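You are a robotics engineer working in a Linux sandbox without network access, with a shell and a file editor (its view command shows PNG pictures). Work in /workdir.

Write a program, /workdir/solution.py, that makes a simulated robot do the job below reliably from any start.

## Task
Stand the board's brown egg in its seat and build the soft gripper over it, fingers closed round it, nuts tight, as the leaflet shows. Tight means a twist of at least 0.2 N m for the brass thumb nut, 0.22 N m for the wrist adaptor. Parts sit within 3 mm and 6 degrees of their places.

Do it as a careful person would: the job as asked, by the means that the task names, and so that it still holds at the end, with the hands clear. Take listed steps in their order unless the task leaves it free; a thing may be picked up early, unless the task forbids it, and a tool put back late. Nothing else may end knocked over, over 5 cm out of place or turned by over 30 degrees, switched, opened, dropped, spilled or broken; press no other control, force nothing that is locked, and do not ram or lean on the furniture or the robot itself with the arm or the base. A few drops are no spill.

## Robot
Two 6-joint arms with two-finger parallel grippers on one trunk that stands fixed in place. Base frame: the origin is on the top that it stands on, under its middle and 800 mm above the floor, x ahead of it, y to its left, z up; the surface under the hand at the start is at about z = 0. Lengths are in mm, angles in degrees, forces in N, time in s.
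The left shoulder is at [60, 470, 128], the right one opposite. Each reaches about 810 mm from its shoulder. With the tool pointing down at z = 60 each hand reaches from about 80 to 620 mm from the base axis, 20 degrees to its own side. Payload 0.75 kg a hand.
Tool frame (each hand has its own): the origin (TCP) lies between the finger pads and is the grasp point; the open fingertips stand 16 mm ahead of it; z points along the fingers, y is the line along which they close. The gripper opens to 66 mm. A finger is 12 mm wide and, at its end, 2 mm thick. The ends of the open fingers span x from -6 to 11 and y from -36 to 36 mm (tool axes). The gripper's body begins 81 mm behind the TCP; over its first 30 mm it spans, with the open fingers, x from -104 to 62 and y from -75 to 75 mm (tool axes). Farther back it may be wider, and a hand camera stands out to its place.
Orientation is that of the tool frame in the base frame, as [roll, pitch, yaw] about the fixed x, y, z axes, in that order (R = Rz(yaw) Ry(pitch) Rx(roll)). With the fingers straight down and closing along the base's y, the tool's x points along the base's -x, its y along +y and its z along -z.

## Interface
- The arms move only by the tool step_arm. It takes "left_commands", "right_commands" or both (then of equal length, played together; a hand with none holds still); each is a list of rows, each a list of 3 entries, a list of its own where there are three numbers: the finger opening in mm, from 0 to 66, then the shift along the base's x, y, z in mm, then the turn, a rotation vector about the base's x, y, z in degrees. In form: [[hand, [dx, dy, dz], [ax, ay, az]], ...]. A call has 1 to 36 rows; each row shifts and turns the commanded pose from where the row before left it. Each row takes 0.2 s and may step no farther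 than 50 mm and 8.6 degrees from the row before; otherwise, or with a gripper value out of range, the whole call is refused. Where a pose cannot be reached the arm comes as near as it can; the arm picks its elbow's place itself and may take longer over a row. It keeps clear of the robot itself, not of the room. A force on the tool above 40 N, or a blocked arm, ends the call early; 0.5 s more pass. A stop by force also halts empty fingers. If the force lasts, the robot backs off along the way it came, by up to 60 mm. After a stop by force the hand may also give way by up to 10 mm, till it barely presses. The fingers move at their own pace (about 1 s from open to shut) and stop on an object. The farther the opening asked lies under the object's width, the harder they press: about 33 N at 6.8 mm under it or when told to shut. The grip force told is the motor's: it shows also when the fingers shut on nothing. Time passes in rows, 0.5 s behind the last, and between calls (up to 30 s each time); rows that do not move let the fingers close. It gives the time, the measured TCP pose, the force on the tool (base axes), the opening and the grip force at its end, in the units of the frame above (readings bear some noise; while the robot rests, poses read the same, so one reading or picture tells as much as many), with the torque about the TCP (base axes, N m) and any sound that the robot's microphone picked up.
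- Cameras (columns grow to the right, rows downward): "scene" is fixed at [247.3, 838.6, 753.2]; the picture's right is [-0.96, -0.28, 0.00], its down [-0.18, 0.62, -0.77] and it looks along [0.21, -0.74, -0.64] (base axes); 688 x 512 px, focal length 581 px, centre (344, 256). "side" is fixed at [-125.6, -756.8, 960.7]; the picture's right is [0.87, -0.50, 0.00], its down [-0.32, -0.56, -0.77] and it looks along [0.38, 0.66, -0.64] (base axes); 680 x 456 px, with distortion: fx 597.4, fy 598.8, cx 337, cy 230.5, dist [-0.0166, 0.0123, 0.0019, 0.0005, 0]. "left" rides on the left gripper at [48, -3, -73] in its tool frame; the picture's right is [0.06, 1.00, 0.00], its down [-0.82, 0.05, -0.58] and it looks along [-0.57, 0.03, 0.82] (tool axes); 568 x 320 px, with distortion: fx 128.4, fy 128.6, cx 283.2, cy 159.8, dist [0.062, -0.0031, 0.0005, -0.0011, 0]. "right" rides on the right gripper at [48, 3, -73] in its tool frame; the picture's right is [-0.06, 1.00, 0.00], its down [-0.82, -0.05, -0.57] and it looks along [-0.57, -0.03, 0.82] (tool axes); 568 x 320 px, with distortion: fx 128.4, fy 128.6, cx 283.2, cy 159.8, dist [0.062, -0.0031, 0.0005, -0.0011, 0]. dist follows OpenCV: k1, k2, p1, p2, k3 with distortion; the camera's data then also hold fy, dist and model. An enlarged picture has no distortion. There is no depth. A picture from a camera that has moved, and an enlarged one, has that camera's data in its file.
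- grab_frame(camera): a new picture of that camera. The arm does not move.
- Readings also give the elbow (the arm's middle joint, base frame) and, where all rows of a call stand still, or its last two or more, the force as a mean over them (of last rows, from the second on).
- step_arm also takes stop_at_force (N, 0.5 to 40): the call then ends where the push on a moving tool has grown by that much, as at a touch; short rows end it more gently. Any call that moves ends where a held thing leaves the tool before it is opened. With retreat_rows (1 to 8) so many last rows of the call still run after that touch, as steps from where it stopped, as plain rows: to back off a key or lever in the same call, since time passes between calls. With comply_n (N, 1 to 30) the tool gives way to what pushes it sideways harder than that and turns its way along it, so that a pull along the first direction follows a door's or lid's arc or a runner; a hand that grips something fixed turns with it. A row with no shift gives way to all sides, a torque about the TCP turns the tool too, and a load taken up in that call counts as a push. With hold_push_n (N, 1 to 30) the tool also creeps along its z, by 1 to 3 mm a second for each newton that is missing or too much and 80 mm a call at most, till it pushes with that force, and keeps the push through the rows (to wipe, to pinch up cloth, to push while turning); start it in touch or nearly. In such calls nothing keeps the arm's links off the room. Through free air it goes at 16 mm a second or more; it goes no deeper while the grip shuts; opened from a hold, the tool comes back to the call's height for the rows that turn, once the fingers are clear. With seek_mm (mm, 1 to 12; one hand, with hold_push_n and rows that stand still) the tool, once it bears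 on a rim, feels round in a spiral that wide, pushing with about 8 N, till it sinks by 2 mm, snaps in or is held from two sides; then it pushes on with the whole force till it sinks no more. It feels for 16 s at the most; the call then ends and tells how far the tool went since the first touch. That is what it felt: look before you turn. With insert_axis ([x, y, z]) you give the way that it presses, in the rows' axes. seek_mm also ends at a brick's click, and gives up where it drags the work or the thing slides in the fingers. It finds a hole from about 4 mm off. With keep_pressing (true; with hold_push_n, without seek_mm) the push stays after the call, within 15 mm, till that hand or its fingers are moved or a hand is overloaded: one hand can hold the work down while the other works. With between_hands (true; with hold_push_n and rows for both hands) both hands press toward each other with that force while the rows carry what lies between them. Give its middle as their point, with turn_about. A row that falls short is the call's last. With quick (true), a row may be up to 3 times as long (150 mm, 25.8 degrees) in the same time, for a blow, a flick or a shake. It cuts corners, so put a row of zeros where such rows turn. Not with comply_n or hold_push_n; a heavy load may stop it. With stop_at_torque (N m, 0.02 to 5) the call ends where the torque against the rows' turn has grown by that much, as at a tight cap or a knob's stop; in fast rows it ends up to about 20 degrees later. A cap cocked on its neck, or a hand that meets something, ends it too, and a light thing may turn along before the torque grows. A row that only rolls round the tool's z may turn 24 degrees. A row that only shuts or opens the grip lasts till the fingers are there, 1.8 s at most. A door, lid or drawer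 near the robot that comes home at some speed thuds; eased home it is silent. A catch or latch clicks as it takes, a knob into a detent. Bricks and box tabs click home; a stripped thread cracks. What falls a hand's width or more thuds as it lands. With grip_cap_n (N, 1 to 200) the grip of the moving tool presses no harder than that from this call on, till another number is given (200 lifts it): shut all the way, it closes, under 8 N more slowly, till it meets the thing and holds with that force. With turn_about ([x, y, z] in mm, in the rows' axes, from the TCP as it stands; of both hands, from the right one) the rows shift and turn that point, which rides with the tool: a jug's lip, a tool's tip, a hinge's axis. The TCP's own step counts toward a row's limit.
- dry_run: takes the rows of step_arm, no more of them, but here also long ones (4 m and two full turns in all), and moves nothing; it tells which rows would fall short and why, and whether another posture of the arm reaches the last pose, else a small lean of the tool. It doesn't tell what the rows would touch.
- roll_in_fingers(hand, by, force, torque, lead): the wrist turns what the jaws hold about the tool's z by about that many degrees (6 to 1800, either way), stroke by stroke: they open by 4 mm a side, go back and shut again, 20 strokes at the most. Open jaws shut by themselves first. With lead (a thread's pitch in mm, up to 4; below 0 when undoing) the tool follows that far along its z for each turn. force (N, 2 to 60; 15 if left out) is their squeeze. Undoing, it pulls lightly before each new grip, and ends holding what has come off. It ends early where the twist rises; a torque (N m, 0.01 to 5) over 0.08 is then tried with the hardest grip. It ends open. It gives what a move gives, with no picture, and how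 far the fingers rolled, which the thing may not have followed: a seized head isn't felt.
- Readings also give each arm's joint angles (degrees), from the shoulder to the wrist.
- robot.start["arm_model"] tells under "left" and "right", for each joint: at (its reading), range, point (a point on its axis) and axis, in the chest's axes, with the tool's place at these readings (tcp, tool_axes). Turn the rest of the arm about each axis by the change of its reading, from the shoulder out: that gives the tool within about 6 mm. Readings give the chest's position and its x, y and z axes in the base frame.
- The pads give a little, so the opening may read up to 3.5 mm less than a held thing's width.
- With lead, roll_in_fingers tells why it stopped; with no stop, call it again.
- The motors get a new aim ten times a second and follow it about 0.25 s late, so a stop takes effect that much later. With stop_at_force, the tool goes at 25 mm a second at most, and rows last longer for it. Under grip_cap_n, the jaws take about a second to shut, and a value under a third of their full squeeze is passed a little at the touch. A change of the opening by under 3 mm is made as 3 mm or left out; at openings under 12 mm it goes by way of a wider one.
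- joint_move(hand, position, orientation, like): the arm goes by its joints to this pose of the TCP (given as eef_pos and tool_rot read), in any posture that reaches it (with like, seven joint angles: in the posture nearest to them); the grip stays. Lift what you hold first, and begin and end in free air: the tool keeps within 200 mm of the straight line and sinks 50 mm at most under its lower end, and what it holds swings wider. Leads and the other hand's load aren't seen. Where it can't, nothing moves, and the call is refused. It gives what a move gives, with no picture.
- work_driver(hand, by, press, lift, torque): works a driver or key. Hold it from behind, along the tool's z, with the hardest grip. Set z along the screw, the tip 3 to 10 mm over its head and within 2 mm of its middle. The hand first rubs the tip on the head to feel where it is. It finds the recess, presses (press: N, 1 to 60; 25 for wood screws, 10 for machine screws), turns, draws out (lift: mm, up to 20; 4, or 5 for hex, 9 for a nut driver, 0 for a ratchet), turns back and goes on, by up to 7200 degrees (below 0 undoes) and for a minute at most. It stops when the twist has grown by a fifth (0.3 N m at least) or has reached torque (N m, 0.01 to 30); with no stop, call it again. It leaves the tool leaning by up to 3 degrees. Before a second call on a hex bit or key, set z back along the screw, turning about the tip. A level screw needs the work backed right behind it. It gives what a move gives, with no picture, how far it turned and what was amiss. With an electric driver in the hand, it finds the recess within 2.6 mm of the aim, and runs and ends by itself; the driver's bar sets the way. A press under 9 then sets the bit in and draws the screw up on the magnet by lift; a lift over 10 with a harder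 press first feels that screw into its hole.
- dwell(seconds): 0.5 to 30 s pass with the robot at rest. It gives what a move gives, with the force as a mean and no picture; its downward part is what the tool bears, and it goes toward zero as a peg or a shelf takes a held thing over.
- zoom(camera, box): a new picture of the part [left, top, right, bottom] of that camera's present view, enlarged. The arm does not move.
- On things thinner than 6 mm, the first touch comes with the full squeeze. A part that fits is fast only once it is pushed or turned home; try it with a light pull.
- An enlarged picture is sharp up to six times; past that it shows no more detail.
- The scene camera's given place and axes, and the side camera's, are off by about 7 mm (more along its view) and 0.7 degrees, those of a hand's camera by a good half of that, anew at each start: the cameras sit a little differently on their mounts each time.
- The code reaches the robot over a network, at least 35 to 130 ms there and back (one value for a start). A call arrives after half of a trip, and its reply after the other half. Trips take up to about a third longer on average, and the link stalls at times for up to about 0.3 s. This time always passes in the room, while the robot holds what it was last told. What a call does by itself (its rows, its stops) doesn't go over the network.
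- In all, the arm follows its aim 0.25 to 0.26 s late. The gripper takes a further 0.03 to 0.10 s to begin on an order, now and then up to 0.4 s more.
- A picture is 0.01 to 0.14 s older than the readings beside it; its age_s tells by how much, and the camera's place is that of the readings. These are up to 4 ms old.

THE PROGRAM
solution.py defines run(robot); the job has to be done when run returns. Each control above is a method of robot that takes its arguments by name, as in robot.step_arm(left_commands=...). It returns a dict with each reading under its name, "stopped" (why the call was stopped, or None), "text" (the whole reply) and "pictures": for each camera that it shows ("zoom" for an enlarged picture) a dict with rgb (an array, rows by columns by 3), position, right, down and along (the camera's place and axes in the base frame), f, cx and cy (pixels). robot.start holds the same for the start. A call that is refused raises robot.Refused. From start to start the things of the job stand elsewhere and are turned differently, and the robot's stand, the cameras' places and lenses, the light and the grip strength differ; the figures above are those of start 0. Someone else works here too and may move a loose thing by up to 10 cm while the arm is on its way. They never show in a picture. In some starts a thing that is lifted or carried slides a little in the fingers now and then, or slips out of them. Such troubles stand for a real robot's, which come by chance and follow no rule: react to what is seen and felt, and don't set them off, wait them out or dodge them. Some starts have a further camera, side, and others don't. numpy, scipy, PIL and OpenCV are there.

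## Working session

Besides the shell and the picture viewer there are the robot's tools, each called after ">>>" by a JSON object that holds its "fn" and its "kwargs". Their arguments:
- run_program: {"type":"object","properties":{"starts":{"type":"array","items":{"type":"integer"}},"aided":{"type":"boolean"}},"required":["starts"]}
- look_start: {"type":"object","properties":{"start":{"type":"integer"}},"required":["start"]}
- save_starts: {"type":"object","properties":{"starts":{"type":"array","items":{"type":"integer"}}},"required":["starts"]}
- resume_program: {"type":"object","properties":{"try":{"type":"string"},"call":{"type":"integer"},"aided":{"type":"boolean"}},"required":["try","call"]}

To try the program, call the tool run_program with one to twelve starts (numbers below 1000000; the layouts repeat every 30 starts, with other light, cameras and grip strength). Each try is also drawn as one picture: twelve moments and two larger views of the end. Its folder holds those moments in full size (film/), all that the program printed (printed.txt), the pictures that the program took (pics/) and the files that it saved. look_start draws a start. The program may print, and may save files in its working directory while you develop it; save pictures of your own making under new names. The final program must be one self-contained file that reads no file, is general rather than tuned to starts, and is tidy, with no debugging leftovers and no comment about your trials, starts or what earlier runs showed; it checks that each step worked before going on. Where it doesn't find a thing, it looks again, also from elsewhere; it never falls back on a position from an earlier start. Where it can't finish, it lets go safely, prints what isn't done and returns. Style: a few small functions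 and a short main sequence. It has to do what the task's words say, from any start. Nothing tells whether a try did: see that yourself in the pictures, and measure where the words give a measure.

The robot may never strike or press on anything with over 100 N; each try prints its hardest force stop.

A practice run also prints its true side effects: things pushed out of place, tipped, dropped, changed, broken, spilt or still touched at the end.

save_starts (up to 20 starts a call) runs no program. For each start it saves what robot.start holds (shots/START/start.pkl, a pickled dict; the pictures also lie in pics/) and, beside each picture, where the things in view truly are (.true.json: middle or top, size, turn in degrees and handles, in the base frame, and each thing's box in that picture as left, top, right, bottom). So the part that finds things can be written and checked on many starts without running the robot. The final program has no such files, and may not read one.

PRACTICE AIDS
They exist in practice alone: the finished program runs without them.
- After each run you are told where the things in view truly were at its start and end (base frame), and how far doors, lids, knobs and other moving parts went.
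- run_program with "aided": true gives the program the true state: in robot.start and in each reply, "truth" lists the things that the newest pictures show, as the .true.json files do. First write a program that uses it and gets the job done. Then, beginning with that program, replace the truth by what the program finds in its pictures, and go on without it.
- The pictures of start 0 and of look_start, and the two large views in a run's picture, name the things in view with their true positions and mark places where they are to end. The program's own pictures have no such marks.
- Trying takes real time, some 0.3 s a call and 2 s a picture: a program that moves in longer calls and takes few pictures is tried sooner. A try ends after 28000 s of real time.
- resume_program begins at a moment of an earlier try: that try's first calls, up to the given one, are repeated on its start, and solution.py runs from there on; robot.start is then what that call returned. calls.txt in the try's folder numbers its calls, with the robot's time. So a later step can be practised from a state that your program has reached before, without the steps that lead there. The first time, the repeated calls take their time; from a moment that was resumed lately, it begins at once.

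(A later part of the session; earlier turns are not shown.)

```bash
cd /workdir; cat src/c_vision.py src/d_belief.py
```

```text
# ------------------------------------------------------------------------------------------------ vision

Marks = namedtuple('Marks', 'points normals weights pixels across gain')
Fit = namedtuple('Fit', 'pose step info score seen')

# Middle and spread of the logarithms of brightness, red over green and green over blue, next to the board's.
TINTS = {'blue': ((-.3, -.85, -.7), (2.5, .55, .55)), 'brass': ((-.4, .1, 1), (2, .4, .6)),
         'shell': ((.15, .2, .2), (1, .12, .18)), 'black': ((-1.4, -.18, -.18), (1.05, .14, .16)),
         'white': ((.85, -.16, -.11), (.6, .08, .1)), 'metal': ((.4, -.18, -.15), (.9, .1, .13))}


class View:
    """A picture, with the pose that its camera had and the shapes that stood about."""

    def __init__(self, picture):
        self.rgb, self.dist = picture['rgb'], picture.get('dist')
        self.focal = np.array([picture['f'], picture.get('fy', picture['f'])])
        self.centre = np.array([picture['cx'], picture['cy']]) - .5
        self.size = np.array(self.rgb.shape[1::-1])
        self.image = cv2.GaussianBlur(np.sqrt(self.rgb.astype(np.float32) + 4) * 16, (0, 0), .8)
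        u, _, vt = np.linalg.svd(np.array([picture[k] for k in ('right', 'down', 'along')]).T)
        self.told = frame(u @ vt, picture['position'])
        self.pose, self.blockers, self.maps = self.told, [], {}

    def project(self, points):
        """The pixels of points in the camera's frame."""
        flat = points[..., :2] / np.maximum(points[..., 2:], 1e-3)
        if self.dist is not None:
            k1, k2, p1, p2, k3 = self.dist
            r2, a, b = np.minimum((flat ** 2).sum(-1, keepdims=True), 9), flat[..., :1], flat[..., 1:]
            flat = flat * (1 + k1 * r2 + k2 * r2 ** 2 + k3 * r2 ** 3) + np.concatenate(
                [2 * p1 * a * b + p2 * (r2 + 2 * a * a), p1 * (r2 + 2 * b * b) + 2 * p2 * a * b], -1)
        return flat * self.focal + self.centre

    def pixel(self, points):
        return self.project(move(inv(self.pose), points))

    def ray(self, pixel):
        """The direction in which a pixel of an enlarged picture looks."""
        return self.pose[:3, :3] @ unit(np.r_[(pixel - self.centre) / self.focal, 1])

    def inside(self, pixels, margin=2):
        return ((pixels > margin) & (pixels < self.size - 1 - margin)).all(-1)

    def marks(self, shape, T, owner=None, blocked=True):
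        """Where the edges of a shape at pose T would show."""
        eye, local = self.pose[:3, 3], inv(self.pose) @ T
        points, normals, lengths = shape.outline(move(inv(T), eye))
        seen = move(local, points)
        keep = np.flatnonzero(self.inside(self.project(seen)) & (seen[:, 2] > 15))
        for other, body, place in self.blockers:
            if blocked and other is not owner:
                probes = move(inv(place) @ T, points[keep] + .4 * normals[keep])
                origin = move(inv(place), eye)
                keep = keep[~body.hides(probes + .6 * unit(origin - probes), origin)]
        seen, outward = seen[keep], normals[keep] @ local[:3, :3].T
        pixels = self.project(seen)
        tangent = (self.project(seen + .05 * np.cross(outward, unit(seen))) - pixels) / .05
        across = unit(tangent[:, ::-1] * (1, -1))
        gain = ((self.project(seen + .05 * outward) - pixels) / .05 * across).sum(1)
        weights = np.minimum(lengths[keep] * norm(tangent, axis=1), 4) / 4
        return Marks(points[keep], normals[keep], weights, pixels, across * np.sign(gain)[:, None], abs(gain))

    def shows(self, points, owner=None):
        """Which of the points are in the picture, and not hidden."""
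        seen = self.inside(self.pixel(points)) & (move(inv(self.pose), points)[:, 2] > 15)
        for other, body, place in self.blockers:
            if other is not owner:
                seen[seen] = ~body.hides(move(inv(place), points[seen]), move(inv(place), self.pose[:3, 3]))
        return seen

    def peaks(self, marks, reach):
        """Offsets and strengths of the four best picture edges across each mark."""
        steps = np.arange(-reach - 1, reach + 1.01, .5)
        grid = marks.pixels[:, None] + steps[:, None] * marks.across[:, None]
        sideways = marks.across[:, None, ::-1] * (-1.5, 1.5)
        profile = sum(cv2.remap(self.image, (grid + k * sideways).astype(np.float32), None, cv2.INTER_LINEAR,
                                borderMode=cv2.BORDER_REPLICATE) for k in (-1, 0, 1)) / 3
        slope = norm(profile[:, 2:] - profile[:, :-2], axis=2)
        a, b, c = slope[:, :-2], slope[:, 1:-1], slope[:, 2:]
        peak = (b > a) & (b >= c)
        offsets = steps[2:-2] + peak * .25 * (a - c) / np.minimum(a - 2 * b + c, -1e-6)
        strengths = peak * (b * b / (b * b + 49)) ** 1.5
        best = np.argsort(-strengths / (1 + (steps[2:-2] / reach) ** 2), axis=1)[:, :4]
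        return np.take_along_axis(offsets, best, 1), np.take_along_axis(strengths, best, 1)

    def edge_maps(self, shrink):
        """The strength of the edges in eight directions, in a shrunken copy of the picture."""
        if shrink not in self.maps:
            image = cv2.resize(self.image, None, fx=1 / shrink, fy=1 / shrink, interpolation=cv2.INTER_AREA)
            gx, gy = (cv2.Sobel(image, -1, *d, scale=1 / 8) for d in ((1, 0), (0, 1)))
            xx, yy, xy = (gx * gx).sum(2), (gy * gy).sum(2), (gx * gy).sum(2)
            maps = []
            for a in np.arange(8, dtype=np.float32) * np.pi / 8:
                power = xx * np.cos(a) ** 2 + yy * np.sin(a) ** 2 + xy * np.sin(2 * a)
                edge = cv2.GaussianBlur((power / (xx + yy + 1e-6)) ** 3 * power / (power + 25), (0, 0), .8)
                maps.append(edge - .7 * cv2.blur(edge, (11, 11)))
            self.maps[shrink] = np.array(maps)
        return self.maps[shrink]

    def support(self, pixels, across, shrink):
        """The edge strength at these pixels, across these directions."""
        maps = self.edge_maps(shrink)
        u, v = np.moveaxis(((pixels + .5) / shrink).astype(int), -1, 0)
        way = np.round(np.arctan2(across[..., 1], across[..., 0]) / np.pi * 8).astype(int) % 8
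        return maps[way, v.clip(0, maps.shape[1] - 1), u.clip(0, maps.shape[2] - 1)] * self.inside(pixels)

    def tint(self, name):
        """How well each pixel has this tint."""
        if name not in self.maps:
            logs = np.log((cv2.blur(self.rgb, (3, 3)) + 6.) / (self.camera.board_colour() + 6), dtype=np.float32)
            features = np.dstack([logs.mean(2), logs[..., :2] - logs[..., 1:]])
            middle, width = np.float32(TINTS[name])
            self.maps[name] = np.exp(-np.square(np.square((features - middle) / width)).sum(2))
        return self.maps[name]

    def paint(self, shape, T):
        """A picture that numbers the tints which a shape at pose T would show."""
        labels = np.full(self.rgb.shape[:2], 255, np.uint8)
        for k in np.argsort(-norm(move(T, shape.balls[:, :3]) - self.pose[:3, 3], axis=1)):
            corners = move(inv(self.pose) @ T, shape.corners[k])
            if shape.tints[k] and corners[:, 2].min() > 5:
                outline = cv2.convexHull(self.project(corners).round().astype(np.int32))
                cv2.fillConvexPoly(labels, outline, list(TINTS).index(shape.tints[k]))
        return labels

    def likeness(self, shape, T):
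        """The share of a shape's picture that has the tints it should have."""
        labels = self.paint(shape, T)
        shares = [self.tint(name)[labels == k] for k, name in enumerate(TINTS) if name in shape.tints]
        return sum(share.sum() for share in shares) / (sum(map(len, shares)) + 1)

    def patches(self, name, centres, radius):
        """How much more of a tint there is on balls of this radius than round them, known things aside."""
        alike = [k for k, other in enumerate(TINTS) if other == name or {name, other} == {'white', 'metal'}]
        known = np.any([np.isin(self.paint(shape, T), alike) for _, shape, T in self.blockers], 0)
        table = cv2.integral(self.tint(name) * (1 - cv2.dilate(known.astype(np.uint8), np.ones((5, 5)))))
        seen, sums = move(inv(self.pose), centres), []
        for size in (.7, 1.1, 1.9):
            half = size * radius * self.focal / np.maximum(seen[:, 2:], 30)
            (u0, v0), (u1, v1) = [(self.project(seen) + 1 + k * half).astype(int).clip(0, self.size).T for k in (-1, 1)]
            sums.append((table[v1, u1] - table[v0, u1] - table[v1, u0] + table[v0, u0], (u1 - u0) * (v1 - v0)))
        inner, outer = sums[0], np.subtract(sums[2], sums[1])
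        return inner[0] / np.maximum(inner[1], 1) - .4 * outer[0] / np.maximum(outer[1], 1)

    def slide(self, marks, reach):
        """The shift of up to reach pixels that lays the marks on the picture's edges, and how well."""
        shrink = int(np.clip(np.ceil(reach / 12), 1, 4))
        steps = np.arange(-(reach // shrink), reach // shrink + 1) * shrink
        shifts = np.stack(np.meshgrid(steps, steps), -1).reshape(-1, 2)
        few = slice(None, None, len(marks.weights) // 200 + 1)
        weights = marks.weights[few]
        scores = self.support(marks.pixels[few] + shifts[:, None], marks.across[few], shrink) @ weights
        scores *= (1 - .15 * (shifts ** 2).sum(1) / reach ** 2) / weights.sum()
        return shifts[scores.argmax()], scores.max()


def attraction(offsets, strengths, expected, sigma):
    """How far the nearby edges draw each mark, and how sure it is that there is one."""
    weights = strengths * np.exp(-.5 * ((offsets - expected[:, None]) / sigma) ** 2)
    total = weights.sum(1)
    return (weights * offsets).sum(1) / np.maximum(total, 1e-9) - expected, total / (total + .12)


def sensitivity(marks):
    """Pixels that each mark moves across its edge for a twist of the shape."""
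    return np.c_[marks.normals, np.radians(np.cross(marks.points, marks.normals))] * marks.gain[:, None]


def refine(shape, start, doubt, views, owner=None, widths=(4, 2, 1), guess=None, slack=0.01):
    """Fits a shape to the edges in the views. Its pose is start, with the covariance doubt.

    Each view may also be off by a shift of about slack (mm), and may show the shape a little too fat or too big.
    """
    size = 6 + 4 * len(views)
    x, prior = np.zeros(size), np.zeros((size, size))
    x[:6], prior[:6, :6] = 0 if guess is None else guess, np.linalg.inv(doubt + 1e-8 * np.eye(6))
    prior[6:, 6:] = np.linalg.inv(spread(*[(slack, slack, .12, .25 / shape.radius)] * len(views)))
    for width in widths:
        rows = []
        for i, view in enumerate(views):
            marks = view.marks(shape, start @ untwist(x[:6]), owner)
            if len(marks.weights) > 5:
                slope, own = np.zeros((len(marks.weights), size)), slice(6 + 4 * i, 10 + 4 * i)
                outward = ((marks.pixels - marks.pixels.mean(0)) * marks.across).sum(1)
                slope[:, :6] = sensitivity(marks)
                slope[:, own] = np.c_[marks.across * marks.gain[:, None], marks.gain + 2, outward]
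                marks = marks._replace(pixels=marks.pixels + marks.across * (slope[:, own] @ x[own])[:, None])
                rows.append((slope, marks.weights, *view.peaks(marks, int(2.5 * width + 1))))
        if not rows:
            return Fit(start, np.zeros(6), np.zeros((6, 6)), 0, 0)
        slope, weights, offsets, strengths = map(np.concatenate, zip(*rows))
        step = np.zeros(size)
        for k in range(8):
            sigma = width * (1 - .05 * k)
            pull, sure = attraction(offsets, strengths, slope @ step, sigma)
            weighted = slope.T * weights * sure / max(sigma, 1) ** 2
            info = weighted @ slope + prior
            step += np.linalg.solve(info, weighted @ pull - prior @ (x + step)) * (1.5 if 0 < k < 6 else 1)
        x += step
    sure = attraction(offsets, strengths, slope @ step, 1)[1]
    info = info[:6, :6] - info[:6, 6:] @ np.linalg.solve(info[6:, 6:], info[6:, :6]) - prior[:6, :6]
    return Fit(start @ untwist(x[:6]), x[:6], info, weights @ sure / weights.sum(), weights.sum())


def track(shape, start, doubt, view, owner=None):
    """Fits a shape in one view, searching as widely as the doubt about its pose calls for."""
    marks = view.marks(shape, start, owner)
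    if len(marks.weights) < 6:
        return Fit(start, np.zeros(6), np.zeros((6, 6)), 0, 0)
    slope = sensitivity(marks)
    blur = np.sqrt(np.average(((slope @ doubt) * slope).sum(1), weights=marks.weights))
    widths = [w for w in (4, 2.5) if w < 1.5 * blur] + [1.6, 1]
    draws = np.random.default_rng(0).multivariate_normal(np.zeros(6), doubt, 12 * (blur > 4), 'ignore')
    guesses = []
    for guess in np.r_[np.zeros((1, 6)), draws, -draws][:25 * (blur > 2)]:
        marks = view.marks(shape, start @ untwist(guess), owner)
        if len(marks.weights) > 5:
            slope = sensitivity(marks)
            shift, score = view.slide(marks, int(min(3.5 * blur, 60)))
            gain = doubt @ (slope.T * marks.weights)
            guesses.append((score, guess + np.linalg.solve(gain @ slope + np.eye(6), gain @ marks.across @ shift)))
    guesses = [None] + [guess for _, guess in sorted(guesses, key=lambda g: -g[0])[:3]]
    fits = [refine(shape, start, doubt, [view], owner, widths, guess) for guess in guesses]
    return max(fits, key=lambda fit: fit.score - .003 * surprise(fit, doubt))


def identify(shape, turns, centre, views, owner=None):
    """Tries a shape in all these turns near a point. Gives the weight of the evidence, and the best fit."""
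    guesses = []
    for T in pose(at=centre) @ turns @ pose(at=-shape.middle):
        info, pull, total = .02 * np.eye(3), np.zeros(3), 0
        for view in views:
            marks, axes = view.marks(shape, T, owner, blocked=False), view.pose[:3, :2]
            if len(marks.weights) > 5:
                scale = view.focal[0] / norm(view.pose[:3, 3] - centre)
                shift, score = view.slide(marks, int((5 + shape.radius / 6) * scale) + 1)
                info, pull = info + axes @ axes.T, pull + axes @ shift / scale
                total += score * marks.weights.sum() ** .5
        guesses.append((total, pose(at=np.linalg.solve(info, pull)) @ T))
    found = []
    for _, T in sorted(guesses, key=lambda guess: -guess[0])[:6]:
        widths = [w for w in (8, 6, 4) if w < (1.2 + shape.radius / 12) * scale_of(views, centre)] + [2.5, 1.5, 1]
        fit = refine(shape, T, loose(shape.middle, 4, 15), views, owner, widths, slack=1.5)
        likeness = np.mean([view.likeness(shape, fit.pose) for view in views])
        found.append(((fit.score + .5 * likeness - .7) * fit.seen ** .5, fit, likeness))
    return max(found, key=lambda item: item[0])


def scale_of(views, point):
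    """The pixels to a millimetre at a point."""
    return np.mean([view.focal[0] / norm(view.pose[:3, 3] - point) for view in views])


def surprise(fit, doubt):
    return fit.step @ np.linalg.solve(doubt + 1e-6 * np.eye(6), fit.step)


# ------------------------------------------------------------------------------------------------ belief

class Thing:
    """Something rigid, placed in the frame of its parent, or in the base frame."""

    def __init__(self, shape, local, parent=None):
        self.shape, self.local, self.parent, self.span = shape, local, parent, slice(0)

    def world(self):
        return self.local if self.parent is None else self.parent.world() @ self.local

    def slope(self):
        return np.eye(6)

    def nudge(self, step):
        self.local = self.local @ untwist(step)


class Belief:
    """A Kalman filter over the errors of all things, arms and cameras."""

    def __init__(self):
        self.nodes, self.cov = [], np.zeros((0, 0))

    def reset(self, node, doubt):
        """Takes a node in, or forgets what was learnt about its errors."""
        if node not in self.nodes:
            self.nodes.append(node)
            node.span = slice(len(self.cov), len(self.cov) + len(doubt))
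            self.cov = np.pad(self.cov, (0, len(doubt)))
        self.cov[node.span] = self.cov[:, node.span] = 0
        return self.loosen(node, doubt)

    def loosen(self, node, doubt):
        self.cov[node.span, node.span] += doubt
        return node

    def slope(self, thing, other):
        """How the pose of a thing, seen from another, depends on all the errors."""
        slope, back = np.zeros((6, len(self.cov))), inv(thing.world())
        for node, sign in ((thing, 1), (other, -1)):
            while node is not None:
                slope[:, node.span] += sign * adjoint(back @ node.world()) @ node.slope()
                node = node.parent
        return slope

    def doubt(self, thing, other):
        slope = self.slope(thing, other)
        return slope @ self.cov @ slope.T

    def learn(self, thing, camera, fit):
        """Takes in a fit that started from the present belief. No fit counts as exact."""
        slope, doubt = self.slope(thing, camera), self.doubt(thing, camera)
        floor = np.linalg.inv(np.eye(6) + fit.info @ loose(thing.shape.middle, .1, 12 / thing.shape.radius))
        pull = floor @ (fit.info @ fit.step + np.linalg.solve(doubt + 1e-8 * np.eye(6), fit.step))
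        gain = self.cov @ slope.T @ np.linalg.inv(np.eye(6) + floor @ fit.info @ doubt)
        self.cov = self.cov - gain @ floor @ fit.info @ slope @ self.cov
        self.cov = (self.cov + self.cov.T) / 2
        for node in self.nodes:
            node.nudge(gain[node.span] @ pull)

    def adopt(self, thing, parent):
        """From now on the thing moves with this parent."""
        slope = self.slope(thing, parent)
        rows = slope @ self.cov
        self.cov[thing.span], self.cov[:, thing.span] = rows, rows.T
        self.cov[thing.span, thing.span] = rows @ slope.T
        thing.local, thing.parent = inv(np.eye(4) if parent is None else parent.world()) @ thing.world(), parent


def loose(where, shift, turn):
    """The covariance of a pose that may shift, and may turn about a point or in a frame."""
    carry = adjoint(where if np.ndim(where) == 2 else pose(at=where))
    return carry @ spread(np.broadcast_to(shift, 3), np.broadcast_to(turn, 3)) @ carry.T
```

```bash
cd /workdir; cat src/e_arm.py src/f_space.py
```

```text
# -------------------------------------------------------------------------------------------------- arms

UPPER_ARM, FOREARM, WRIST, BEND = 305.9, 300.0, 199.8, 11.31
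LOW, HIGH = np.array([-100, -95, 33, -168, 14, -168]), np.array([100, 66, 165, 168, 121, 168])
FRICTION = np.array([.22, .55, .45, .12, .15, .22])
STIFFNESS = np.array([.8, 2, 1.4, .5, .5, .3])
PLAY = np.array([.05, .06, .1, .12, .12, .15])
WIDEST = 66
HAND = Shape().block(rect(-22, 26, -76, 76), -100, -76).block(rect(-112, -30, -22, 22), -135, -90)
HAND = HAND.block(rect(24, 62, -10, 10), -100, -75).block(rect(-32, 32, -32, 32), -225, -100).done()
LINK = Shape().block(rect(-34, 34, -34, 34), -25, 320).done()


def spin(axis, degrees):
    """Like about(), for the y or z axis, and quicker."""
    i, j = (2, 0) if axis is Y else (0, 1)
    T = np.tile(np.eye(4), np.shape(degrees) + (1, 1))
    T[..., i, i] = T[..., j, j] = np.cos(np.radians(degrees))
    T[..., j, i] = np.sin(np.radians(degrees))
    T[..., i, j] = -T[..., j, i]
    return T


def links(base, side, q):
    """The frames of upper arm, forearm and tool at the joint angles q."""
    q1, q2, q3, q4, q5, q6 = np.moveaxis(q, -1, 0)
    upper = base @ spin(Z, side * q1) @ spin(Y, q2 + BEND)
    fore = upper @ along(Z, UPPER_ARM) @ spin(Y, q3 - BEND)
    wrist = fore @ along(Z, FOREARM) @ spin(Z, side * q4) @ spin(Y, q5) @ spin(Z, side * q6)
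    return upper, fore, wrist @ along(Z, WRIST)


def joint_angles(base, side, tool):
    """The joint angles for a pose of the tool, with the elbow up and the wrist bent forward."""
    tool = inv(base) @ tool
    x, y, z = np.moveaxis(move(tool, -WRIST * Z), -1, 0)
    cos = (x * x + y * y + z * z - UPPER_ARM ** 2 - FOREARM ** 2) / (2 * UPPER_ARM * FOREARM)
    elbow = np.arccos(np.clip(cos, -1, 1))
    lean = np.arctan2(np.hypot(x, y), z) - np.arctan2(FOREARM * np.sin(elbow), UPPER_ARM + FOREARM * np.cos(elbow))
    waist, lean, elbow = np.degrees([np.arctan2(y, x), lean, elbow])
    R = spin(Y, -lean - elbow) @ spin(Z, -waist) @ tool
    roll, pitch, turn = np.degrees([np.arctan2(R[..., 1, 2], R[..., 0, 2]), np.arccos(R[..., 2, 2].clip(-1, 1)),
                                    np.arctan2(R[..., 2, 1], -R[..., 2, 0])])
    return np.stack([side * waist, lean - BEND, elbow + BEND, side * roll, pitch, side * turn], -1)


def steps_between(a, b):
    """The shifts and turns, in the base's axes, that lead from the poses a to the poses b."""
    return np.concatenate([b[..., :3, 3] - a[..., :3, 3], twist(b @ inv(a))[..., 3:]], -1)


def leeway(q):
    """How far the joints are from the ends of their useful range."""
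    return np.minimum(q - LOW, HIGH - q).min(-1)


@lru_cache(64)
def hand_spheres(opening):
    """Spheres that cover the hand, as x, y, z and radius in the tool frame."""
    finger = [(x, y, z, 0) for z in (15.5, 11, 6, 0, -7, -15) for y in (.1 * (15.5 - z), 2 + .44 * (15.5 - z))
              for x in np.linspace(-.8 - .36 * (15.5 - z), 9 + .22 * (15.5 - z), 3 + (z < 8) + (z < -3))]
    finger += [(x, y, z, r) for y, z, r, xs in ((12, -24, 9, (-8, 1, 11)), (16, -37, 11, (-12, 1, 13)),
                                                (20, -52, 16, (-14, 1, 16)), (22, -68, 18, (-7, 9))) for x in xs]
    fingers = [(x, side * (y + opening / 2), z, r) for x, y, z, r in finger for side in (1, -1)]
    rail = [(x, y, -89, 17) for x in (-8, 12) for y in np.linspace(-64, 64, 7)]
    cameras = [(52, 0, -85, 16), (32, 0, -95, 14), (-86, 0, -113, 32), (-50, 0, -106, 22)]
    return np.array(fingers + rail + cameras + [(0, 0, z, 40) for z in (-128, -165, -200)])


class Arm:
    """One arm: its motors' angles, and the errors that tell where its tool truly is."""

    def __init__(self, robot, name):
        self.robot, self.name, self.side = robot, name, 1 if name == 'right' else -1
        chest = frame(np.array(robot.start['chest axes']).T, robot.start['chest position'])
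        self.shoulder = pose(at=move(chest, np.array(robot.start['arm_model'][name]['point'][1])))
        self.errors = np.zeros(18)  # the shoulder's twist, the joints' offsets, the joints' passing play
        self.parent, self.span, self.load = None, slice(0), None
        self.travel, self.opening, self.grasp, self.q = 0, WIDEST, 0, np.zeros(6)
        self.read(robot.start)

    def read(self, reply):
        axes = Rotation.from_euler('xyz', reply[self.name + '_tool_rot'], degrees=True).as_matrix()
        self.reading = frame(axes, reply[self.name + '_eef_pos'])
        before, self.q = self.q, joint_angles(self.shoulder, self.side, self.reading)
        self.travel += abs(self.q - before).sum()
        self.width = float(np.clip(reply[self.name + '_grip_width'], 0, WIDEST))
        self.force = np.array(reply[self.name + '_wrist_force'])
        self.torque = np.array(reply[self.name + '_wrist_torque'])
        wrists = self.tool(self.q + .01 * np.eye(7, 6, -1)) @ along(Z, -WRIST)
        torques = steps_between(wrists[0], wrists[1:]) / .01 @ np.r_[np.degrees(self.force) / 1000, self.torque]
        self.strain = -torques / STIFFNESS
        self.lag = np.clip(self.strain + .3 * np.tanh((self.q - before) / .3) * FRICTION, -FRICTION, FRICTION)

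    def frames(self, q, errors=None):
        errors = self.errors if errors is None else errors
        return links(self.shoulder @ untwist(errors[..., :6]), self.side, q + errors[..., 6:12] + errors[..., 12:])

    def tool(self, q):
        return self.frames(q)[2]

    def joints(self, tool):
        base = self.shoulder @ untwist(self.errors[:6])
        return joint_angles(base, self.side, tool) - self.errors[6:12] - self.errors[12:]

    def world(self):
        return self.tool(self.q)

    def slope(self):
        return twist(inv(self.world()) @ self.frames(self.q, self.errors + .01 * np.eye(18))[2]).T / .01

    def nudge(self, step):
        self.errors = self.errors + step

    def bodies(self):
        upper, fore, tool = self.frames(self.q)
        return [(jaws_shape(round(self.width)), tool), (HAND, tool), (LINK, fore), (LINK, upper)]

    def spheres(self, q, opening=None, laden=True):
        """Centres and radii of spheres that cover the arm and its load at each of the joint angles q."""
        _, fore, tool = self.frames(q)
        hand = hand_spheres(round(self.width if opening is None else opening))
        if laden and self.load is not None:
            hand = np.r_[hand, np.pad(move(self.load.local, self.load.shape.points), ((0, 0), (0, 1)))]
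        centres = np.concatenate([move(tool, hand[:, :3]), move(fore, np.outer(range(0, 300, 50), Z))], -2)
        return centres, np.r_[hand[:, 3], [42] * 6]

    def play(self, steps, rest=0, wait=0, **options):
        """Runs rows of shift and turn, with still rows before and after. Tells why they were stopped, if at all."""
        splits = 1 + (norm(steps.reshape(-1, 2, 3), axis=2) / (49, 25 if 'quick' in options else 8.5)).max(1).astype(int)
        steps = np.pad(np.repeat(steps / splits[:, None], splits, 0), ((wait, rest), (0, 0)))
        rows = [[float(self.opening), step[:3].tolist(), step[3:].tolist()] for step in steps]
        for first in range(0, len(rows), 36):
            reply = self.robot.step_arm(**{self.name + '_commands': rows[first:first + 36]}, **options)
            self.read(reply)
            if reply['stopped']:
                break
        return reply['stopped']

    def follow(self, path, lags, **options):
        """Runs through joint angles, a row each, aiming past them by the lags and by the sag under gravity."""
        _, fore, tool = links(self.shoulder, self.side, path[:, None] + .01 * np.eye(7, 6, -1))
        heights = .05 * fore[..., 2, 3] + .145 * move(tool, -96 * Z)[..., 2]
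        aims = links(self.shoulder, self.side, path + lags + (heights[:, 1:] - heights[:, :1]) / .01 / STIFFNESS)[2]
        return self.play(steps_between(aims[:-1], aims[1:]), **options)

    def send(self, path, **options):
        """Runs along a path of joint angles, and pushes each joint through its friction."""
        path, lags = np.r_[[self.q], path], [self.lag]
        for step in np.diff(path, axis=0):
            lags.append(np.clip(lags[-1] + step * FRICTION / .15, -FRICTION, FRICTION))
        return self.follow(path, lags, **options)

    def steer(self, path, **options):
        """Like send, for a tool that is held by something. It eases off the force that has built up."""
        path = np.r_[[self.q], path]
        return self.follow(path, np.r_[[self.strain], FRICTION * np.tanh(np.diff(path, axis=0) / .15)], **options)

    def set_jaws(self, opening, squeeze=None):
        self.opening = min(opening, WIDEST)
        self.play(np.zeros((0, 6)), rest=1, **({} if squeeze is None else {'grip_cap_n': squeeze}))

    def push(self, axis, force, rest, **options):
        return self.play(np.zeros((0, 6)), rest, hold_push_n=force, insert_axis=axis.tolist(), **options)

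    def press(self, axis, force):
        """Creeps along an axis till the tool pushes with this force and gets no farther."""
        for _ in range(6):
            before = self.world()
            if self.push(axis, force, 6) or (self.world() - before)[:3, 3] @ axis < .4:
                break

    def feel(self, axis, force, width):
        """Feels round on a rim for the opening."""
        self.push(axis, force, 2, seek_mm=width)

    def bearing(self, axis):
        """The force with which the tool bears on something along an axis, beyond the joints' friction."""
        rates = self.joints(pose(at=axis) @ self.world()) - self.q
        return -self.force @ axis - 1000 * np.radians(abs(rates)) @ (FRICTION * STIFFNESS)

    def error(self, held, goal):
        return twist(inv(goal) @ self.world() @ held)

    def correct(self, held, goal, tolerance, **options):
        """One small step that brings a frame held by the tool near its goal, in spite of friction and scatter."""
        rng, probes = np.random.default_rng(0), self.tool(self.q + .01 * np.eye(6))
        error = self.error(held, goal) / tolerance
        effect = (twist(inv(goal) @ probes @ held) / tolerance - error) / .01
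        forward = steps_between(self.world(), probes) / .01
        best, scatter = -error @ np.linalg.solve(effect, forward), rng.normal(size=(32, 1, 6))
        longest = max(3, norm(best[:3]))
        lags = (self.lag + .3 * FRICTION * rng.normal(size=scatter.shape)).clip(-FRICTION, FRICTION)
        for size in (1.5, .7, .3):
            steps = best + size * rng.normal(size=(200, 6)) * (1, 1, 1, .2, .2, .2)
            steps[::2, 3:] = 0
            steps *= np.minimum(1, longest / norm(steps[:, :3], axis=1))[:, None]
            sizes = norm(steps.reshape(-1, 2, 3), axis=2)
            sizes = np.minimum(.8 * sizes, (.35, .27) + sizes * (.12, 0)).repeat(3, 1)
            pushes = (steps + sizes * scatter) @ np.linalg.inv(forward)
            moves = pushes + .8 * (lags - (lags + pushes).clip(-FRICTION, FRICTION))
            best = steps[np.hypot(.8, norm(error + moves @ effect, axis=2)).mean(0).argmin()]
        return self.play(best[None], **options)

    def settle(self, held, goal, tolerance, tries=10):
        """Brings a held frame within the tolerance of its goal. Tells whether it got there."""
        for _ in range(tries):
            if abs(self.error(held, goal) / tolerance).max() < 1:
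                return True
            if self.correct(held, goal, tolerance):
                raise Setback(f'the {self.name} hand met something')
        return False

    def glide(self, held, start, goal, stride=12):
        """Leads a held frame along a straight way, mending its course at every stride."""
        way = twist(inv(start) @ goal)
        count = int(max(norm(way[:3]) / stride, norm(way[3:]) / 5)) + 1
        for k in range(count):
            if self.correct(held, start @ untwist(way * (k + 1) / count), np.array([1, 1, 1, 1.5, 1.5, 1.5])):
                raise Setback(f'the {self.name} hand met something')

    def paced(self, waypoints, speed):
        """Joint angles through the waypoints, a row apart at this speed, starting and ending softly."""
        waypoints = np.r_[[self.q], np.reshape(waypoints, (-1, 6))]
        fine = np.concatenate([np.linspace(a, b, 12, endpoint=False) for a, b in zip(waypoints, waypoints[1:])]
                              + [waypoints[-1:]])
        tools = self.tool(fine)
        steps = twist(inv(tools[:-1]) @ tools[1:])
        rows = np.max([norm(steps[:, :3], axis=1) / (.2 * speed), norm(steps[:, 3:], axis=1) / min(6.5, speed / 12),
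                       abs(np.diff(fine, axis=0)).max(1) / 12], axis=0)
        rows = np.r_[0, np.cumsum(rows + 1e-9)]
        count = int(np.ceil(rows[-1]))
        pace = np.r_[.4, np.ones(count - 1), .6] if count > 2 else np.ones(count)
        marks = np.cumsum(pace) / pace.sum() * rows[-1]
        return np.stack([np.interp(marks, rows, column) for column in fine.T], 1)

    def line(self, goal):
        """Joint angles along a straight way of the tool."""
        here = self.world()
        return self.joints(here @ untwist(np.outer(np.linspace(.2, 1, 5), twist(inv(here) @ goal))))


# ------------------------------------------------------------------------------------------- free space

FAR = 25.0
SURROUNDINGS = Shape().block(rect(-900, 900, -1200, 1200), -200, -23)
SURROUNDINGS = SURROUNDINGS.block(rect(-250, 300, 420, 1000), -30, 70).block(rect(420, 800, -500, 700), -30, 300)
SURROUNDINGS = SURROUNDINGS.block(rect(-150, 300, -900, -420), -30, 30).done()
CEILING = Shape().block(rect(-320, 320, -420, 420), -30, 48).done()
TRUNK = Shape(9).rod(60, 0, 70, 'black').rod(35, 70, 700, 'black')
TRUNK = TRUNK.rod(110, 0, 90, 'black', (60, 470)).rod(110, 0, 90, 'black', (60, -470)).done()


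class Obstacles:
    """The convex solids of some placed shapes."""

    def __init__(self, bodies):
        self.solids = []
        for shape, T in bodies:
            for corners, faces in zip(shape.corners, shape.faces):
                corners = move(T, corners)
                self.solids.append((corners.min(0) - FAR, corners.max(0) + FAR, (faces @ inv(T)).astype('f')))

    def clearance(self, centres, radii):
        """The least gap of each set of spheres, up to FAR."""
        order = np.argsort((centres[..., 2] - radii).ravel())
        points, radii = centres.reshape(-1, 3)[order].astype('f'), np.resize(radii, order.shape)[order].astype('f')
        (x, y, z), gaps = points.T.copy(), np.full(len(points), FAR)
        bottoms = z - radii
        for low, high, planes in self.solids:
            k = np.searchsorted(bottoms, high[2])
            near = np.flatnonzero((abs(x[:k] - (low[0] + high[0]) / 2) < (high[0] - low[0]) / 2 + radii[:k])
                                  & (abs(y[:k] - (low[1] + high[1]) / 2) < (high[1] - low[1]) / 2 + radii[:k]))
            if len(near):
                depth = (planes[:, :3] @ points[near].T + planes[:, 3:]).max(0)
                gaps[near] = np.minimum(gaps[near], depth - radii[near])
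        gaps[order] = gaps.copy()
        return gaps.reshape(centres.shape[:-1]).min(-1, initial=FAR)


def effort(a, b):
    """About the seconds that an arm needs between two sets of joint angles."""
    return norm((a - b) / (25, 30, 40, 45, 40, 45), axis=-1)


def find_route(arm, goal, clearance, margin=18):
    """Waypoints to the goal that keep clear by the margin, or by what the two ends allow.

    The clearance is twofold: from what is known to be there, and from the layer in which loose things lie.
    """
    ends = np.array([arm.q, goal])
    tools, spare = arm.tool(ends), np.minimum(clearance(ends), margin) - 1.5

    def free(a, b):
        q = np.linspace(a, b, int(effort(a, b) * 16) + 3)
        away = norm(arm.tool(q)[:, None, :3, 3] - tools[:, :3, 3], axis=-1, keepdims=True)
        return (clearance(q) >= np.minimum((spare + away * (.12, .45)).min(1), margin)).all()

    if free(*ends):
        return ends[1:]
    rng = np.random.default_rng(0)
    raised = arm.joints(np.r_[combine(along(Z, [40, 90, 160]), tools), combine(tools, along(Z, [-40, -90]))])
    for count in (60, 240):
        between = ends[0] + rng.uniform(-.1, 1.1, (count, 6)) * (ends[1] - ends[0])
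        nodes = np.r_[raised, between + rng.normal((0, -12, -5, 0, 0, 0), (10, 14, 16, 15, 15, 15), (count, 6))]
        nodes = nodes[leeway(nodes) > 0]
        nodes = np.r_[ends, nodes[clearance(nodes).min(1) > 0]]
        costs, checked = effort(nodes[:, None], nodes) + .3, set()
        while len(checked) < 3 * count:
            total, before = dijkstra(costs, indices=1, return_predecessors=True)
            if np.isinf(total[0]):
                break
            path = [0]
            while path[-1] != 1:
                path.append(before[path[-1]])
            for edge in zip(path, path[1:]):
                if edge not in checked and not free(*nodes[list(edge)]):
                    costs[edge] = costs[edge[::-1]] = np.inf
                checked.add(edge)
            if np.isfinite(costs[path[:-1], path[1:]]).all():
                return nodes[path[1:]]
    raise Setback(f'the {arm.name} arm has no free way')
```

```bash
cd /workdir; cat src/g_cell.py src/h_parts.py
```

```text
# -------------------------------------------------------------------------------------------- work cell

BOARD_TOP = 23
PARKED = np.array([-8, -30, 95, 0, 95, 0.])
GAZE = pose((0, -6, 0), (48, 0, -73))


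class Camera(Thing):
    """A camera, fixed in the room or riding on an arm."""

    def __init__(self, robot, name, arm=None):
        self.name, self.first = name, View(robot.start['pictures'][name])
        super().__init__(None, self.first.told if arm is None else inv(arm.reading) @ self.first.told, arm)
        self.mounts, self.colours = [self.local], []

    def board_colour(self):
        return np.median(np.vstack(self.colours or [self.first.rgb[::9, ::9].reshape(-1, 3)]), 0)

    def box(self, centre, radius):
        """The part of the picture that shows a ball, at most six times enlarged."""
        size, middle = self.first.size, move(inv(self.world()), centre)
        pixels = self.first.project(middle + radius * np.r_[np.eye(3), -np.eye(3)])
        half = size / 2 * np.clip((np.ptp(pixels, axis=0) / size).max(), 1 / 6, 1)
        middle = np.clip((pixels.min(0) + pixels.max(0)) / 2, half, size - half)
        return np.r_[middle - half, middle + half].round(1).tolist()


class Cell:
    """The robot with all that it knows of the things about it. It can look and move."""

    def __init__(self, robot):
        self.robot, self.belief, self.parts, self.refuted, self.begun = robot, Belief(), [], [], False
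        self.arms = [Arm(robot, name) for name in ('left', 'right')]
        self.fixed = [Camera(robot, name) for name in robot.start['pictures'] if name not in ('left', 'right')]
        for camera in self.fixed:
            self.belief.reset(camera, spread([8, 8, 12], [.8] * 3))
        for arm in self.arms:
            self.belief.reset(arm, spread([4] * 3, [.4, .4, .1], [.8, .8, .8, 2.5, 2.5, 2.5], PLAY))
            arm.camera = self.belief.reset(Camera(robot, arm.name, arm), spread([3.5] * 3, [.3] * 3))
            arm.jaws = self.belief.reset(Thing(None, np.eye(4), arm), np.zeros((6, 6)))
        self.board = Thing(BOARD, np.eye(4))
        self.stand, self.station = Thing(STAND, np.eye(4), self.board), Thing(STATION, np.eye(4), self.board)

    def things(self):
        return [self.board, self.stand] + self.parts

    def other(self, arm):
        return self.arms[arm is self.arms[0]]

    def stamp(self, view, camera):
        """Gives a view the present beliefs about its camera and about what may block it."""
        view.camera, view.pose = camera, camera.world()
        view.robot = [(arm.jaws, *body) for arm in self.arms for body in arm.bodies()[:1 if arm is camera.parent else 4]]
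        view.on_board = inv(self.board.world()) @ view.pose
        return self.refresh(view)

    def refresh(self, view):
        """Brings an older view up to date with the things known now."""
        view.pose = self.board.world() @ view.on_board
        view.blockers = [(t, t.shape, t.world()) for t in self.things()] + view.robot + [(self, TRUNK, pose())]
        return view

    def snap(self, camera, centre=None, radius=None):
        """A new picture: the whole of it, or a ball enlarged."""
        if centre is None:
            view = View(self.robot.grab_frame(camera=camera.name)['pictures'][camera.name])
        else:
            view = View(self.robot.zoom(camera=camera.name, box=camera.box(centre, radius))['pictures']['zoom'])
        arm = camera.parent
        if arm is not None:
            camera.mounts.append(inv(arm.reading) @ view.told)
            mount = camera.mounts[0] @ untwist(np.median(twist(inv(camera.mounts[0]) @ camera.mounts), 0))
            arm.q = joint_angles(arm.shoulder, arm.side, view.told @ inv(mount))
            kept, play = np.exp(-arm.travel / 25), slice(arm.span.stop - 6, arm.span.stop)
            arm.errors[12:], arm.travel = arm.errors[12:] * kept, 0
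            self.belief.cov[play] *= kept
            self.belief.cov[:, play] *= kept
            self.belief.cov[play, play] += spread(PLAY) * (1 - kept ** 2)
        return self.stamp(view, camera)

    def observe(self, thing, view, least=.5):
        """Looks for a thing where it is believed to be. Tells whether it was there, and learns from it."""
        camera = self.stamp(view, view.camera).camera
        if thing.shape is STATION:
            view.blockers = view.blockers[2:]
        doubt = self.belief.doubt(thing, camera)
        fit = track(thing.shape, thing.world(), doubt, view, thing)
        good = fit.score > least and fit.seen > 8 and surprise(fit, doubt) < 40
        if good:
            self.belief.learn(thing, camera, fit)
            self.stamp(view, camera)
        return good

    def clearance(self, arm, opening=None, without=(), bodies=(), laden=True):
        """A function that tells the free room of the arm and its load at given joint angles."""
        placed = [(t.shape, t.world()) for t in self.things() if t not in without and t is not arm.load]
        obstacles = Obstacles([*placed, *bodies, (SURROUNDINGS, self.board.world()), (TRUNK, pose())])
        return lambda q: obstacles.clearance(*arm.spheres(q, opening, laden))

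    def airspace(self, arm):
        """Like clearance, with the other arm as well, and with the height over the loose things beside it."""
        near, low = self.clearance(arm, bodies=self.other(arm).bodies()), Obstacles([(CEILING, self.board.world())])
        return lambda q: np.stack([near(q), low.clearance(*arm.spheres(q))], -1)

    def go(self, arm, goal, speed=200):
        """Takes the arm round all obstacles to these joint angles, with the other arm out of the way."""
        if goal is not PARKED:
            self.go(self.other(arm), PARKED)
        for _ in range(3):
            if norm(arm.error(pose(), arm.tool(goal)) / np.repeat((16, 4), 3)) < 1:
                return
            if arm.send(arm.paced(find_route(arm, goal, self.airspace(arm)), speed), rest=1):
                break
        raise Setback(f'the {arm.name} arm did not get through')

    def delay(self, arm, q):
        """About the seconds that it takes to get there."""
        return effort(arm.q, q) + effort(self.other(arm).q, PARKED)

    def viewpoints(self, arm, target, distance, tilts):
        """Free joint angles from which the hand's camera sees a point."""
        looks = combine(spin(Z, np.arange(0, 360, 30)), spin(Y, 180. - np.array(tilts)))
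        looks = combine(looks, spin(Z, np.arange(0, 360, 45)))
        q = arm.joints(pose(at=target) @ looks @ along(Z, -distance) @ inv(GAZE))
        q = q[leeway(q) > 2]
        q = q[self.clearance(arm)(q) > 20]
        centres, radii = arm.spheres(q)
        return q[(centres[..., 2] - radii).min(1) > BOARD_TOP + 70]

    def hidden(self, points, eye, without=()):
        """Which of the points the things hide from an eye."""
        return np.any([t.shape.hides(move(inv(t.world()), points), move(inv(t.world()), eye))
                       for t in self.things() if t not in without], 0)

    def look(self, arm, centre, radius):
        """An enlarged picture from a hand's camera, whose place a whole picture has shown."""
        self.bearings(self.snap(arm.camera))
        return self.snap(arm.camera, centre, radius)

    def examine(self, centre, radius, earlier=(), without=(), arms=None):
        """A close picture of a ball, from another side than the earlier ones."""
        options, probes = [], centre + min(radius / 2, 8) * np.c_[arc(1, step=60), np.full(7, .5)]
        for arm in arms or self.arms:
            for q in self.viewpoints(arm, centre, 175 + radius, (10, 25, 40)):
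                eye = (arm.tool(q) @ GAZE)[:3, 3]
                apart = min([50] + [angle(eye - centre, view.pose[:3, 3] - centre) for view in earlier])
                options.append((self.delay(arm, q) - apart / 6 - min(leeway(q), 15) / 8, arm, q, eye))
        options = sorted(options, key=lambda option: option[0])
        if not options:
            raise Setback('no camera gets near enough')
        costs = []
        for cost, _, _, eye in options:
            if cost > min(costs, default=np.inf):
                break
            costs.append(cost + 25 * self.hidden(probes, eye, without).mean())
        _, arm, q, _ = options[np.argmin(costs)]
        self.go(arm, q)
        return self.look(arm, centre, radius)

    def find_station(self):
        """Finds board and stand in the first pictures, and the cameras' errors with them."""
        xs, ys, yaws = np.arange(200, 520, 6), np.arange(-330, 330, 6), np.arange(-12, 13, 3)
        places = np.stack(np.meshgrid(xs, ys, BOARD_TOP, indexing='ij'), -1)
        edges, votes = STATION.edges[::6], []
        edges = edges[edges[:, 8] >= 0]
        for turn in spin(Z, yaws):
            points, tangents = places + move(turn, edges[:, :3]), move(turn, edges[:, 3:6])
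            votes.append(0)
            for view in [camera.first for camera in self.fixed]:
                pixels = view.pixel(points)
                across = (view.pixel(points + tangents) - pixels)[..., ::-1] * (1, -1)
                votes[-1] += cv2.dilate(view.support(pixels, across, 3).mean(-1), np.ones((5, 5)))
        k, i, j = np.unravel_index(np.argmax([cv2.blur(v, (5, 5)) for v in votes]), np.shape(votes))
        self.board.local = pose(yaws[k] * Z, places[i, j, 0])
        self.belief.reset(self.board, spread(15, 15, .1, .02, .02, 2))
        self.belief.reset(self.stand, spread(1.5, 1.5, .1, .05, .05, .8))
        self.belief.reset(self.station, np.zeros((6, 6)))
        for camera in self.fixed:
            self.observe(self.station, self.stamp(camera.first, camera), .6)
            self.sample_board(camera.first)
        for arm in self.arms:
            self.bearings(self.stamp(arm.camera.first, arm.camera))

    def bearings(self, view):
        """Learns from a whole picture of a hand's camera where that camera is."""
        arm = view.camera.parent
        if arm.load is None:
            arm.jaws.shape = jaws_shape(round(arm.width, 1))
            self.observe(arm.jaws, view, .7)
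        self.observe(self.board if self.begun else self.station, view, .66)
        self.review(view)
        self.sample_board(view)

    def review(self, view, also=None):
        """Learns from a picture where the stand and the large parts on it are. Tells whether any was seen."""
        parts = [part for part in self.parts if part is also or part.placed and part.shape in (PALM, MANIFOLD)]
        return any([self.observe(thing, view, .6) for thing in [self.stand] * self.begun + parts])

    def jolt(self, scale=1):
        """Allows for the stand and the board having been pushed a little."""
        self.belief.loosen(self.board, spread(.3, .3, .2, .02, .02, .04) * scale ** 2)
        self.belief.loosen(self.stand, spread(.5, .5, .05, .03, .03, .4) * scale ** 2)

    def sample_board(self, view):
        """Notes the board's colour in a picture. All tints are judged by it."""
        spots = move(self.board.world(), grid(rect(-105, 140, -290, 295), 20, 1))
        u, v = view.pixel(spots[view.shows(spots)]).astype(int).T
        if len(u) > 30 and len(view.camera.colours) < 12:
            view.camera.colours.append(view.rgb[v, u])

    def survey(self, spots):
        """Pictures from the hands' cameras that show each spot from two sides, as far as that can be."""
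        views, options = [], []
        targets = np.unique((spots / (140, 170, 1000)).round(), axis=0) * (140, 170, 0) + BOARD_TOP * Z
        for arm in self.arms:
            for q in np.vstack([self.viewpoints(arm, target, 380, (10, 30)) for target in targets]):
                eye = arm.tool(q) @ GAZE
                x, y, z = move(inv(eye), spots).T
                shown = (abs(x) < .3 * z) & (abs(y) < .7 * z) & (z < 480)
                shown[shown] = ~self.hidden(spots[shown], eye[:3, 3], self.parts)
                options.append((arm, q, shown[:, None] * unit(eye[:3, 3] - spots)))
        rays, needs = np.array([option[2] for option in options]), np.ones((len(options), len(spots)))
        while len(views) < 12:
            gains = (needs * rays.any(2)).sum(1)
            best = np.argmax(gains / [6 + self.delay(arm, q) for arm, q, _ in options])
            if gains[best] < .015 * len(spots):
                break
            arm, q, shown = options[best]
            self.go(arm, q)
            views.append(self.look(arm, move(arm.tool(q) @ GAZE, 380 * Z), 150))
            self.observe(self.station, views[-1], .66)
            needs = np.where(shown.any(1), np.where(angle(rays, shown) > 20, needs - .6, needs * .2), needs).clip(0)
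        return views


# ------------------------------------------------------------------------------------------- loose parts

PINCH = np.array([4.1, 0, 15.25])
ANY_WAY = swing(Z, directions(48))
FACE_UP = combine(swing(Z, np.r_[[Z], np.c_[arc(.4, 0, 288, step=72), np.ones(5)]]), about(Z, np.arange(0, 120, 12)))
ROUND, THREEFOLD, ALL_ROUND = about(Z, np.arange(0, 360, 15)), about(Z, [0, 120, 240]), np.arange(-180, 180, 10)


def pinches(points, leans, depth=4, spins=(0,), cost=0):
    """Tool poses that close along y on these points, leaning from straight above, each with a cost."""
    tools, costs = [], []
    for rank, point in enumerate(points):
        for lean in leans:
            past = depth * max(abs(np.sin(np.radians(lean))), .25)
            tools.append(about(Z, spins) @ pose((0, 180 - lean, 0), point) @ pose(at=past * Z - PINCH))
            costs += [cost + .6 * rank] * len(spins)
    return [(np.vstack(tools), np.array(costs))]


class Kind:
    """What parts of one kind look like, and how they can be held."""

    def __init__(self, name, shape, count, tint, patch, width, squeeze, grips, symmetry=ROUND):
        self.name, self.shape, self.count, self.tint, self.patch = name, shape, count, tint, patch
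        (self.least, self.width), self.squeeze, self.symmetry = np.broadcast_to(width, 2), squeeze, symmetry
        self.grips, self.costs = map(np.concatenate, zip(*grips))
        self.waist, self.size = .46 * min(shape.points[:, 2].max(), 33), 30 if shape is FINGER else shape.radius
        self.soft = tint in ('black', 'blue') and squeeze < 20
        self.round, self.gape, self.ajar = len(symmetry) > 3, self.width + 11, self.width + 5

    def doubt(self, shift, turn):
        return loose(self.shape.middle, shift, np.broadcast_to(turn, 3) * (1, 1, not self.round))


KINDS = {kind.name: kind for kind in [
    Kind('palm', PALM, 1, 'white', 32, 18, 200, pinches([19 * Z], range(-45, 46, 15), spins=range(0, 120, 15)),
         THREEFOLD),
    Kind('manifold', MANIFOLD, 1, 'white', 22, 22, 200,
         pinches([(32, 0, 6), (32, 0, 8)], range(-40, 41, 10)), THREEFOLD),
    Kind('egg', EGG, 2, 'shell', 24, 43, 10, pinches([26 * Z], [*ALL_ROUND, 75, 85], 5)),
    Kind('seat', SEAT, 1, 'black', 19, 36, 10, pinches(np.outer((20, 23, 16), Z), [*ALL_ROUND, 65, 75])),
    Kind('adaptor', ADAPTOR, 1, 'metal', 21, 42, 22, pinches(np.outer((13, 22), Z), ALL_ROUND)),
    Kind('coupling', COUPLING, 1, 'blue', 9, 16, 200, pinches(np.outer((19, 21), Z), ALL_ROUND, 3.5)),
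    Kind('nut', NUT, 3, 'brass', 12, 25.5, 32, pinches(np.outer((10, 11.5, 8.5), Z), ALL_ROUND, 3.5)),
    Kind('ring', RING, 3, 'blue', 8, 16, 12, pinches(np.outer((5, 6.5, 7.5), Z), ALL_ROUND, 3),
         np.r_[ROUND, ROUND @ pivot(5 * Z, about(X, 180))]),
    Kind('finger', FINGER, 3, 'white', 12, (8, 27), 200, pinches([7 * Z], range(-70, 71, 10), spins=(0, 90, 180, 270))
         + pinches([24 * Z], range(-60, 61, 10), spins=range(0, 360, 15), cost=4), pose()[None])]}


class Part(Thing):
    def __init__(self, cell, kind, T):
        super().__init__(kind.shape, inv(cell.board.world()) @ T, cell.board)
        self.kind, self.placed, self.sure, self.way_in = kind, False, False, pose()[None]
        cell.parts.append(cell.belief.reset(self, kind.doubt(3, 5)))

    def centre(self):
        return move(self.world(), self.shape.middle)


def ground(points):
    """The height of board, mat or table under points in the board's frame."""
    return np.select([within(BOARD_EDGE, points), within(FOAM_EDGE, points)], [0, -8], -23)


def spots_near(cell, centre, reach, step):
    """Points on the ground round a point, as far as things may lie."""
    spots = grid(rect(-320, 320, -420, 420), step)
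    spots[:, 2] = ground(spots)
    spots = move(cell.board.world(), spots)
    return spots[norm((spots - centre)[:, :2], axis=1) < reach]


def proposals(kind, views, spots):
    """The places, best first, where the views show patches of a kind's tint and size."""
    centres = spots + min(kind.patch, kind.shape.middle[2]) * Z
    shown = [view.shows(spots + 14 * Z) for view in views]
    scores = sum(seen * view.patches(kind.tint, centres, kind.patch) for view, seen in zip(views, shown))
    scores = scores / (np.sum(shown, 0) + .4)
    while scores.max() > .1:
        best = centres[scores.argmax()]
        yield best
        scores[norm(centres - best, axis=1) < 1.8 * kind.patch] = 0


def best_views(views, centre, count=3):
    """The few views that show a point best, from different sides."""
    probes, chosen = centre + 6 * directions(9), []
    views = [(view, view.shows(probes).mean()) for view in views]
    for _ in range(count):
        worth = [seen * scale_of([view], centre) ** .5 * min([40] + [
            angle(view.pose[:3, 3] - centre, other.pose[:3, 3] - centre) for other in chosen]) for view, seen in views]
        if max(worth) > .1:
            chosen.append(views[np.argmax(worth)][0])
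    return chosen


def candidates(cell, kind, views, spots, count):
    """Fits of a kind in the likeliest places, best first."""
    views, found = [cell.refresh(view) for view in views], []
    for centre in islice(proposals(kind, views, spots), count):
        chosen = best_views(views, centre)
        if chosen:
            found.append(identify(kind.shape, ANY_WAY if kind.round else FACE_UP, centre, chosen))
    return sorted(found, key=lambda item: -item[0])


def search(cell, views, spots):
    """Adds the parts that are still unaccounted for, as far as these views show them."""
    for kind in KINDS.values():
        missing = kind.count - sum(part.kind is kind for part in cell.parts)
        taken = [(place, 12) for refuted, place in cell.refuted if refuted is kind]
        for evidence, fit, _ in candidates(cell, kind, views, spots, (missing + 3 + len(taken)) * (missing > 0)):
            centre = move(fit.pose, kind.shape.middle)
            others = taken + [(part.centre(), .6 * (kind.patch + part.kind.patch)) for part in cell.parts]
            if missing and evidence > .8 and all(norm(centre - place) > gap for place, gap in others):
                Part(cell, kind, fit.pose)
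                missing -= 1


def confirm(cell, part):
    """Looks at a loose part closely from two sides. If it isn't there, it is struck off."""
    kind, centre, views = part.kind, part.centre(), []
    for _ in range(2):
        views.append(cell.examine(centre, kind.shape.radius + 18, views, [part]))
    cell.parts.remove(part)
    spots = spots_near(cell, centre, 15 + kind.patch, 2)
    found = [(item, rival) for rival in KINDS.values() if rival is kind or rival.tint == kind.tint == 'blue'
             for item in candidates(cell, rival, views, spots, 2)]
    (_, fit, likeness), rival = max(found, key=lambda pair: pair[0][0], default=((0, None, 0), None))
    if rival is not kind or fit.score < .55 or likeness < .3:
        cell.refuted.append((kind, centre))
        raise Setback(f'the {kind.name} is not where it was seen')
    part.local = inv(cell.board.world()) @ fit.pose
    cell.parts.append(cell.belief.reset(part, kind.doubt(1.5, 2.5)))
    part.sure = cell.observe(part, views[-1])
```

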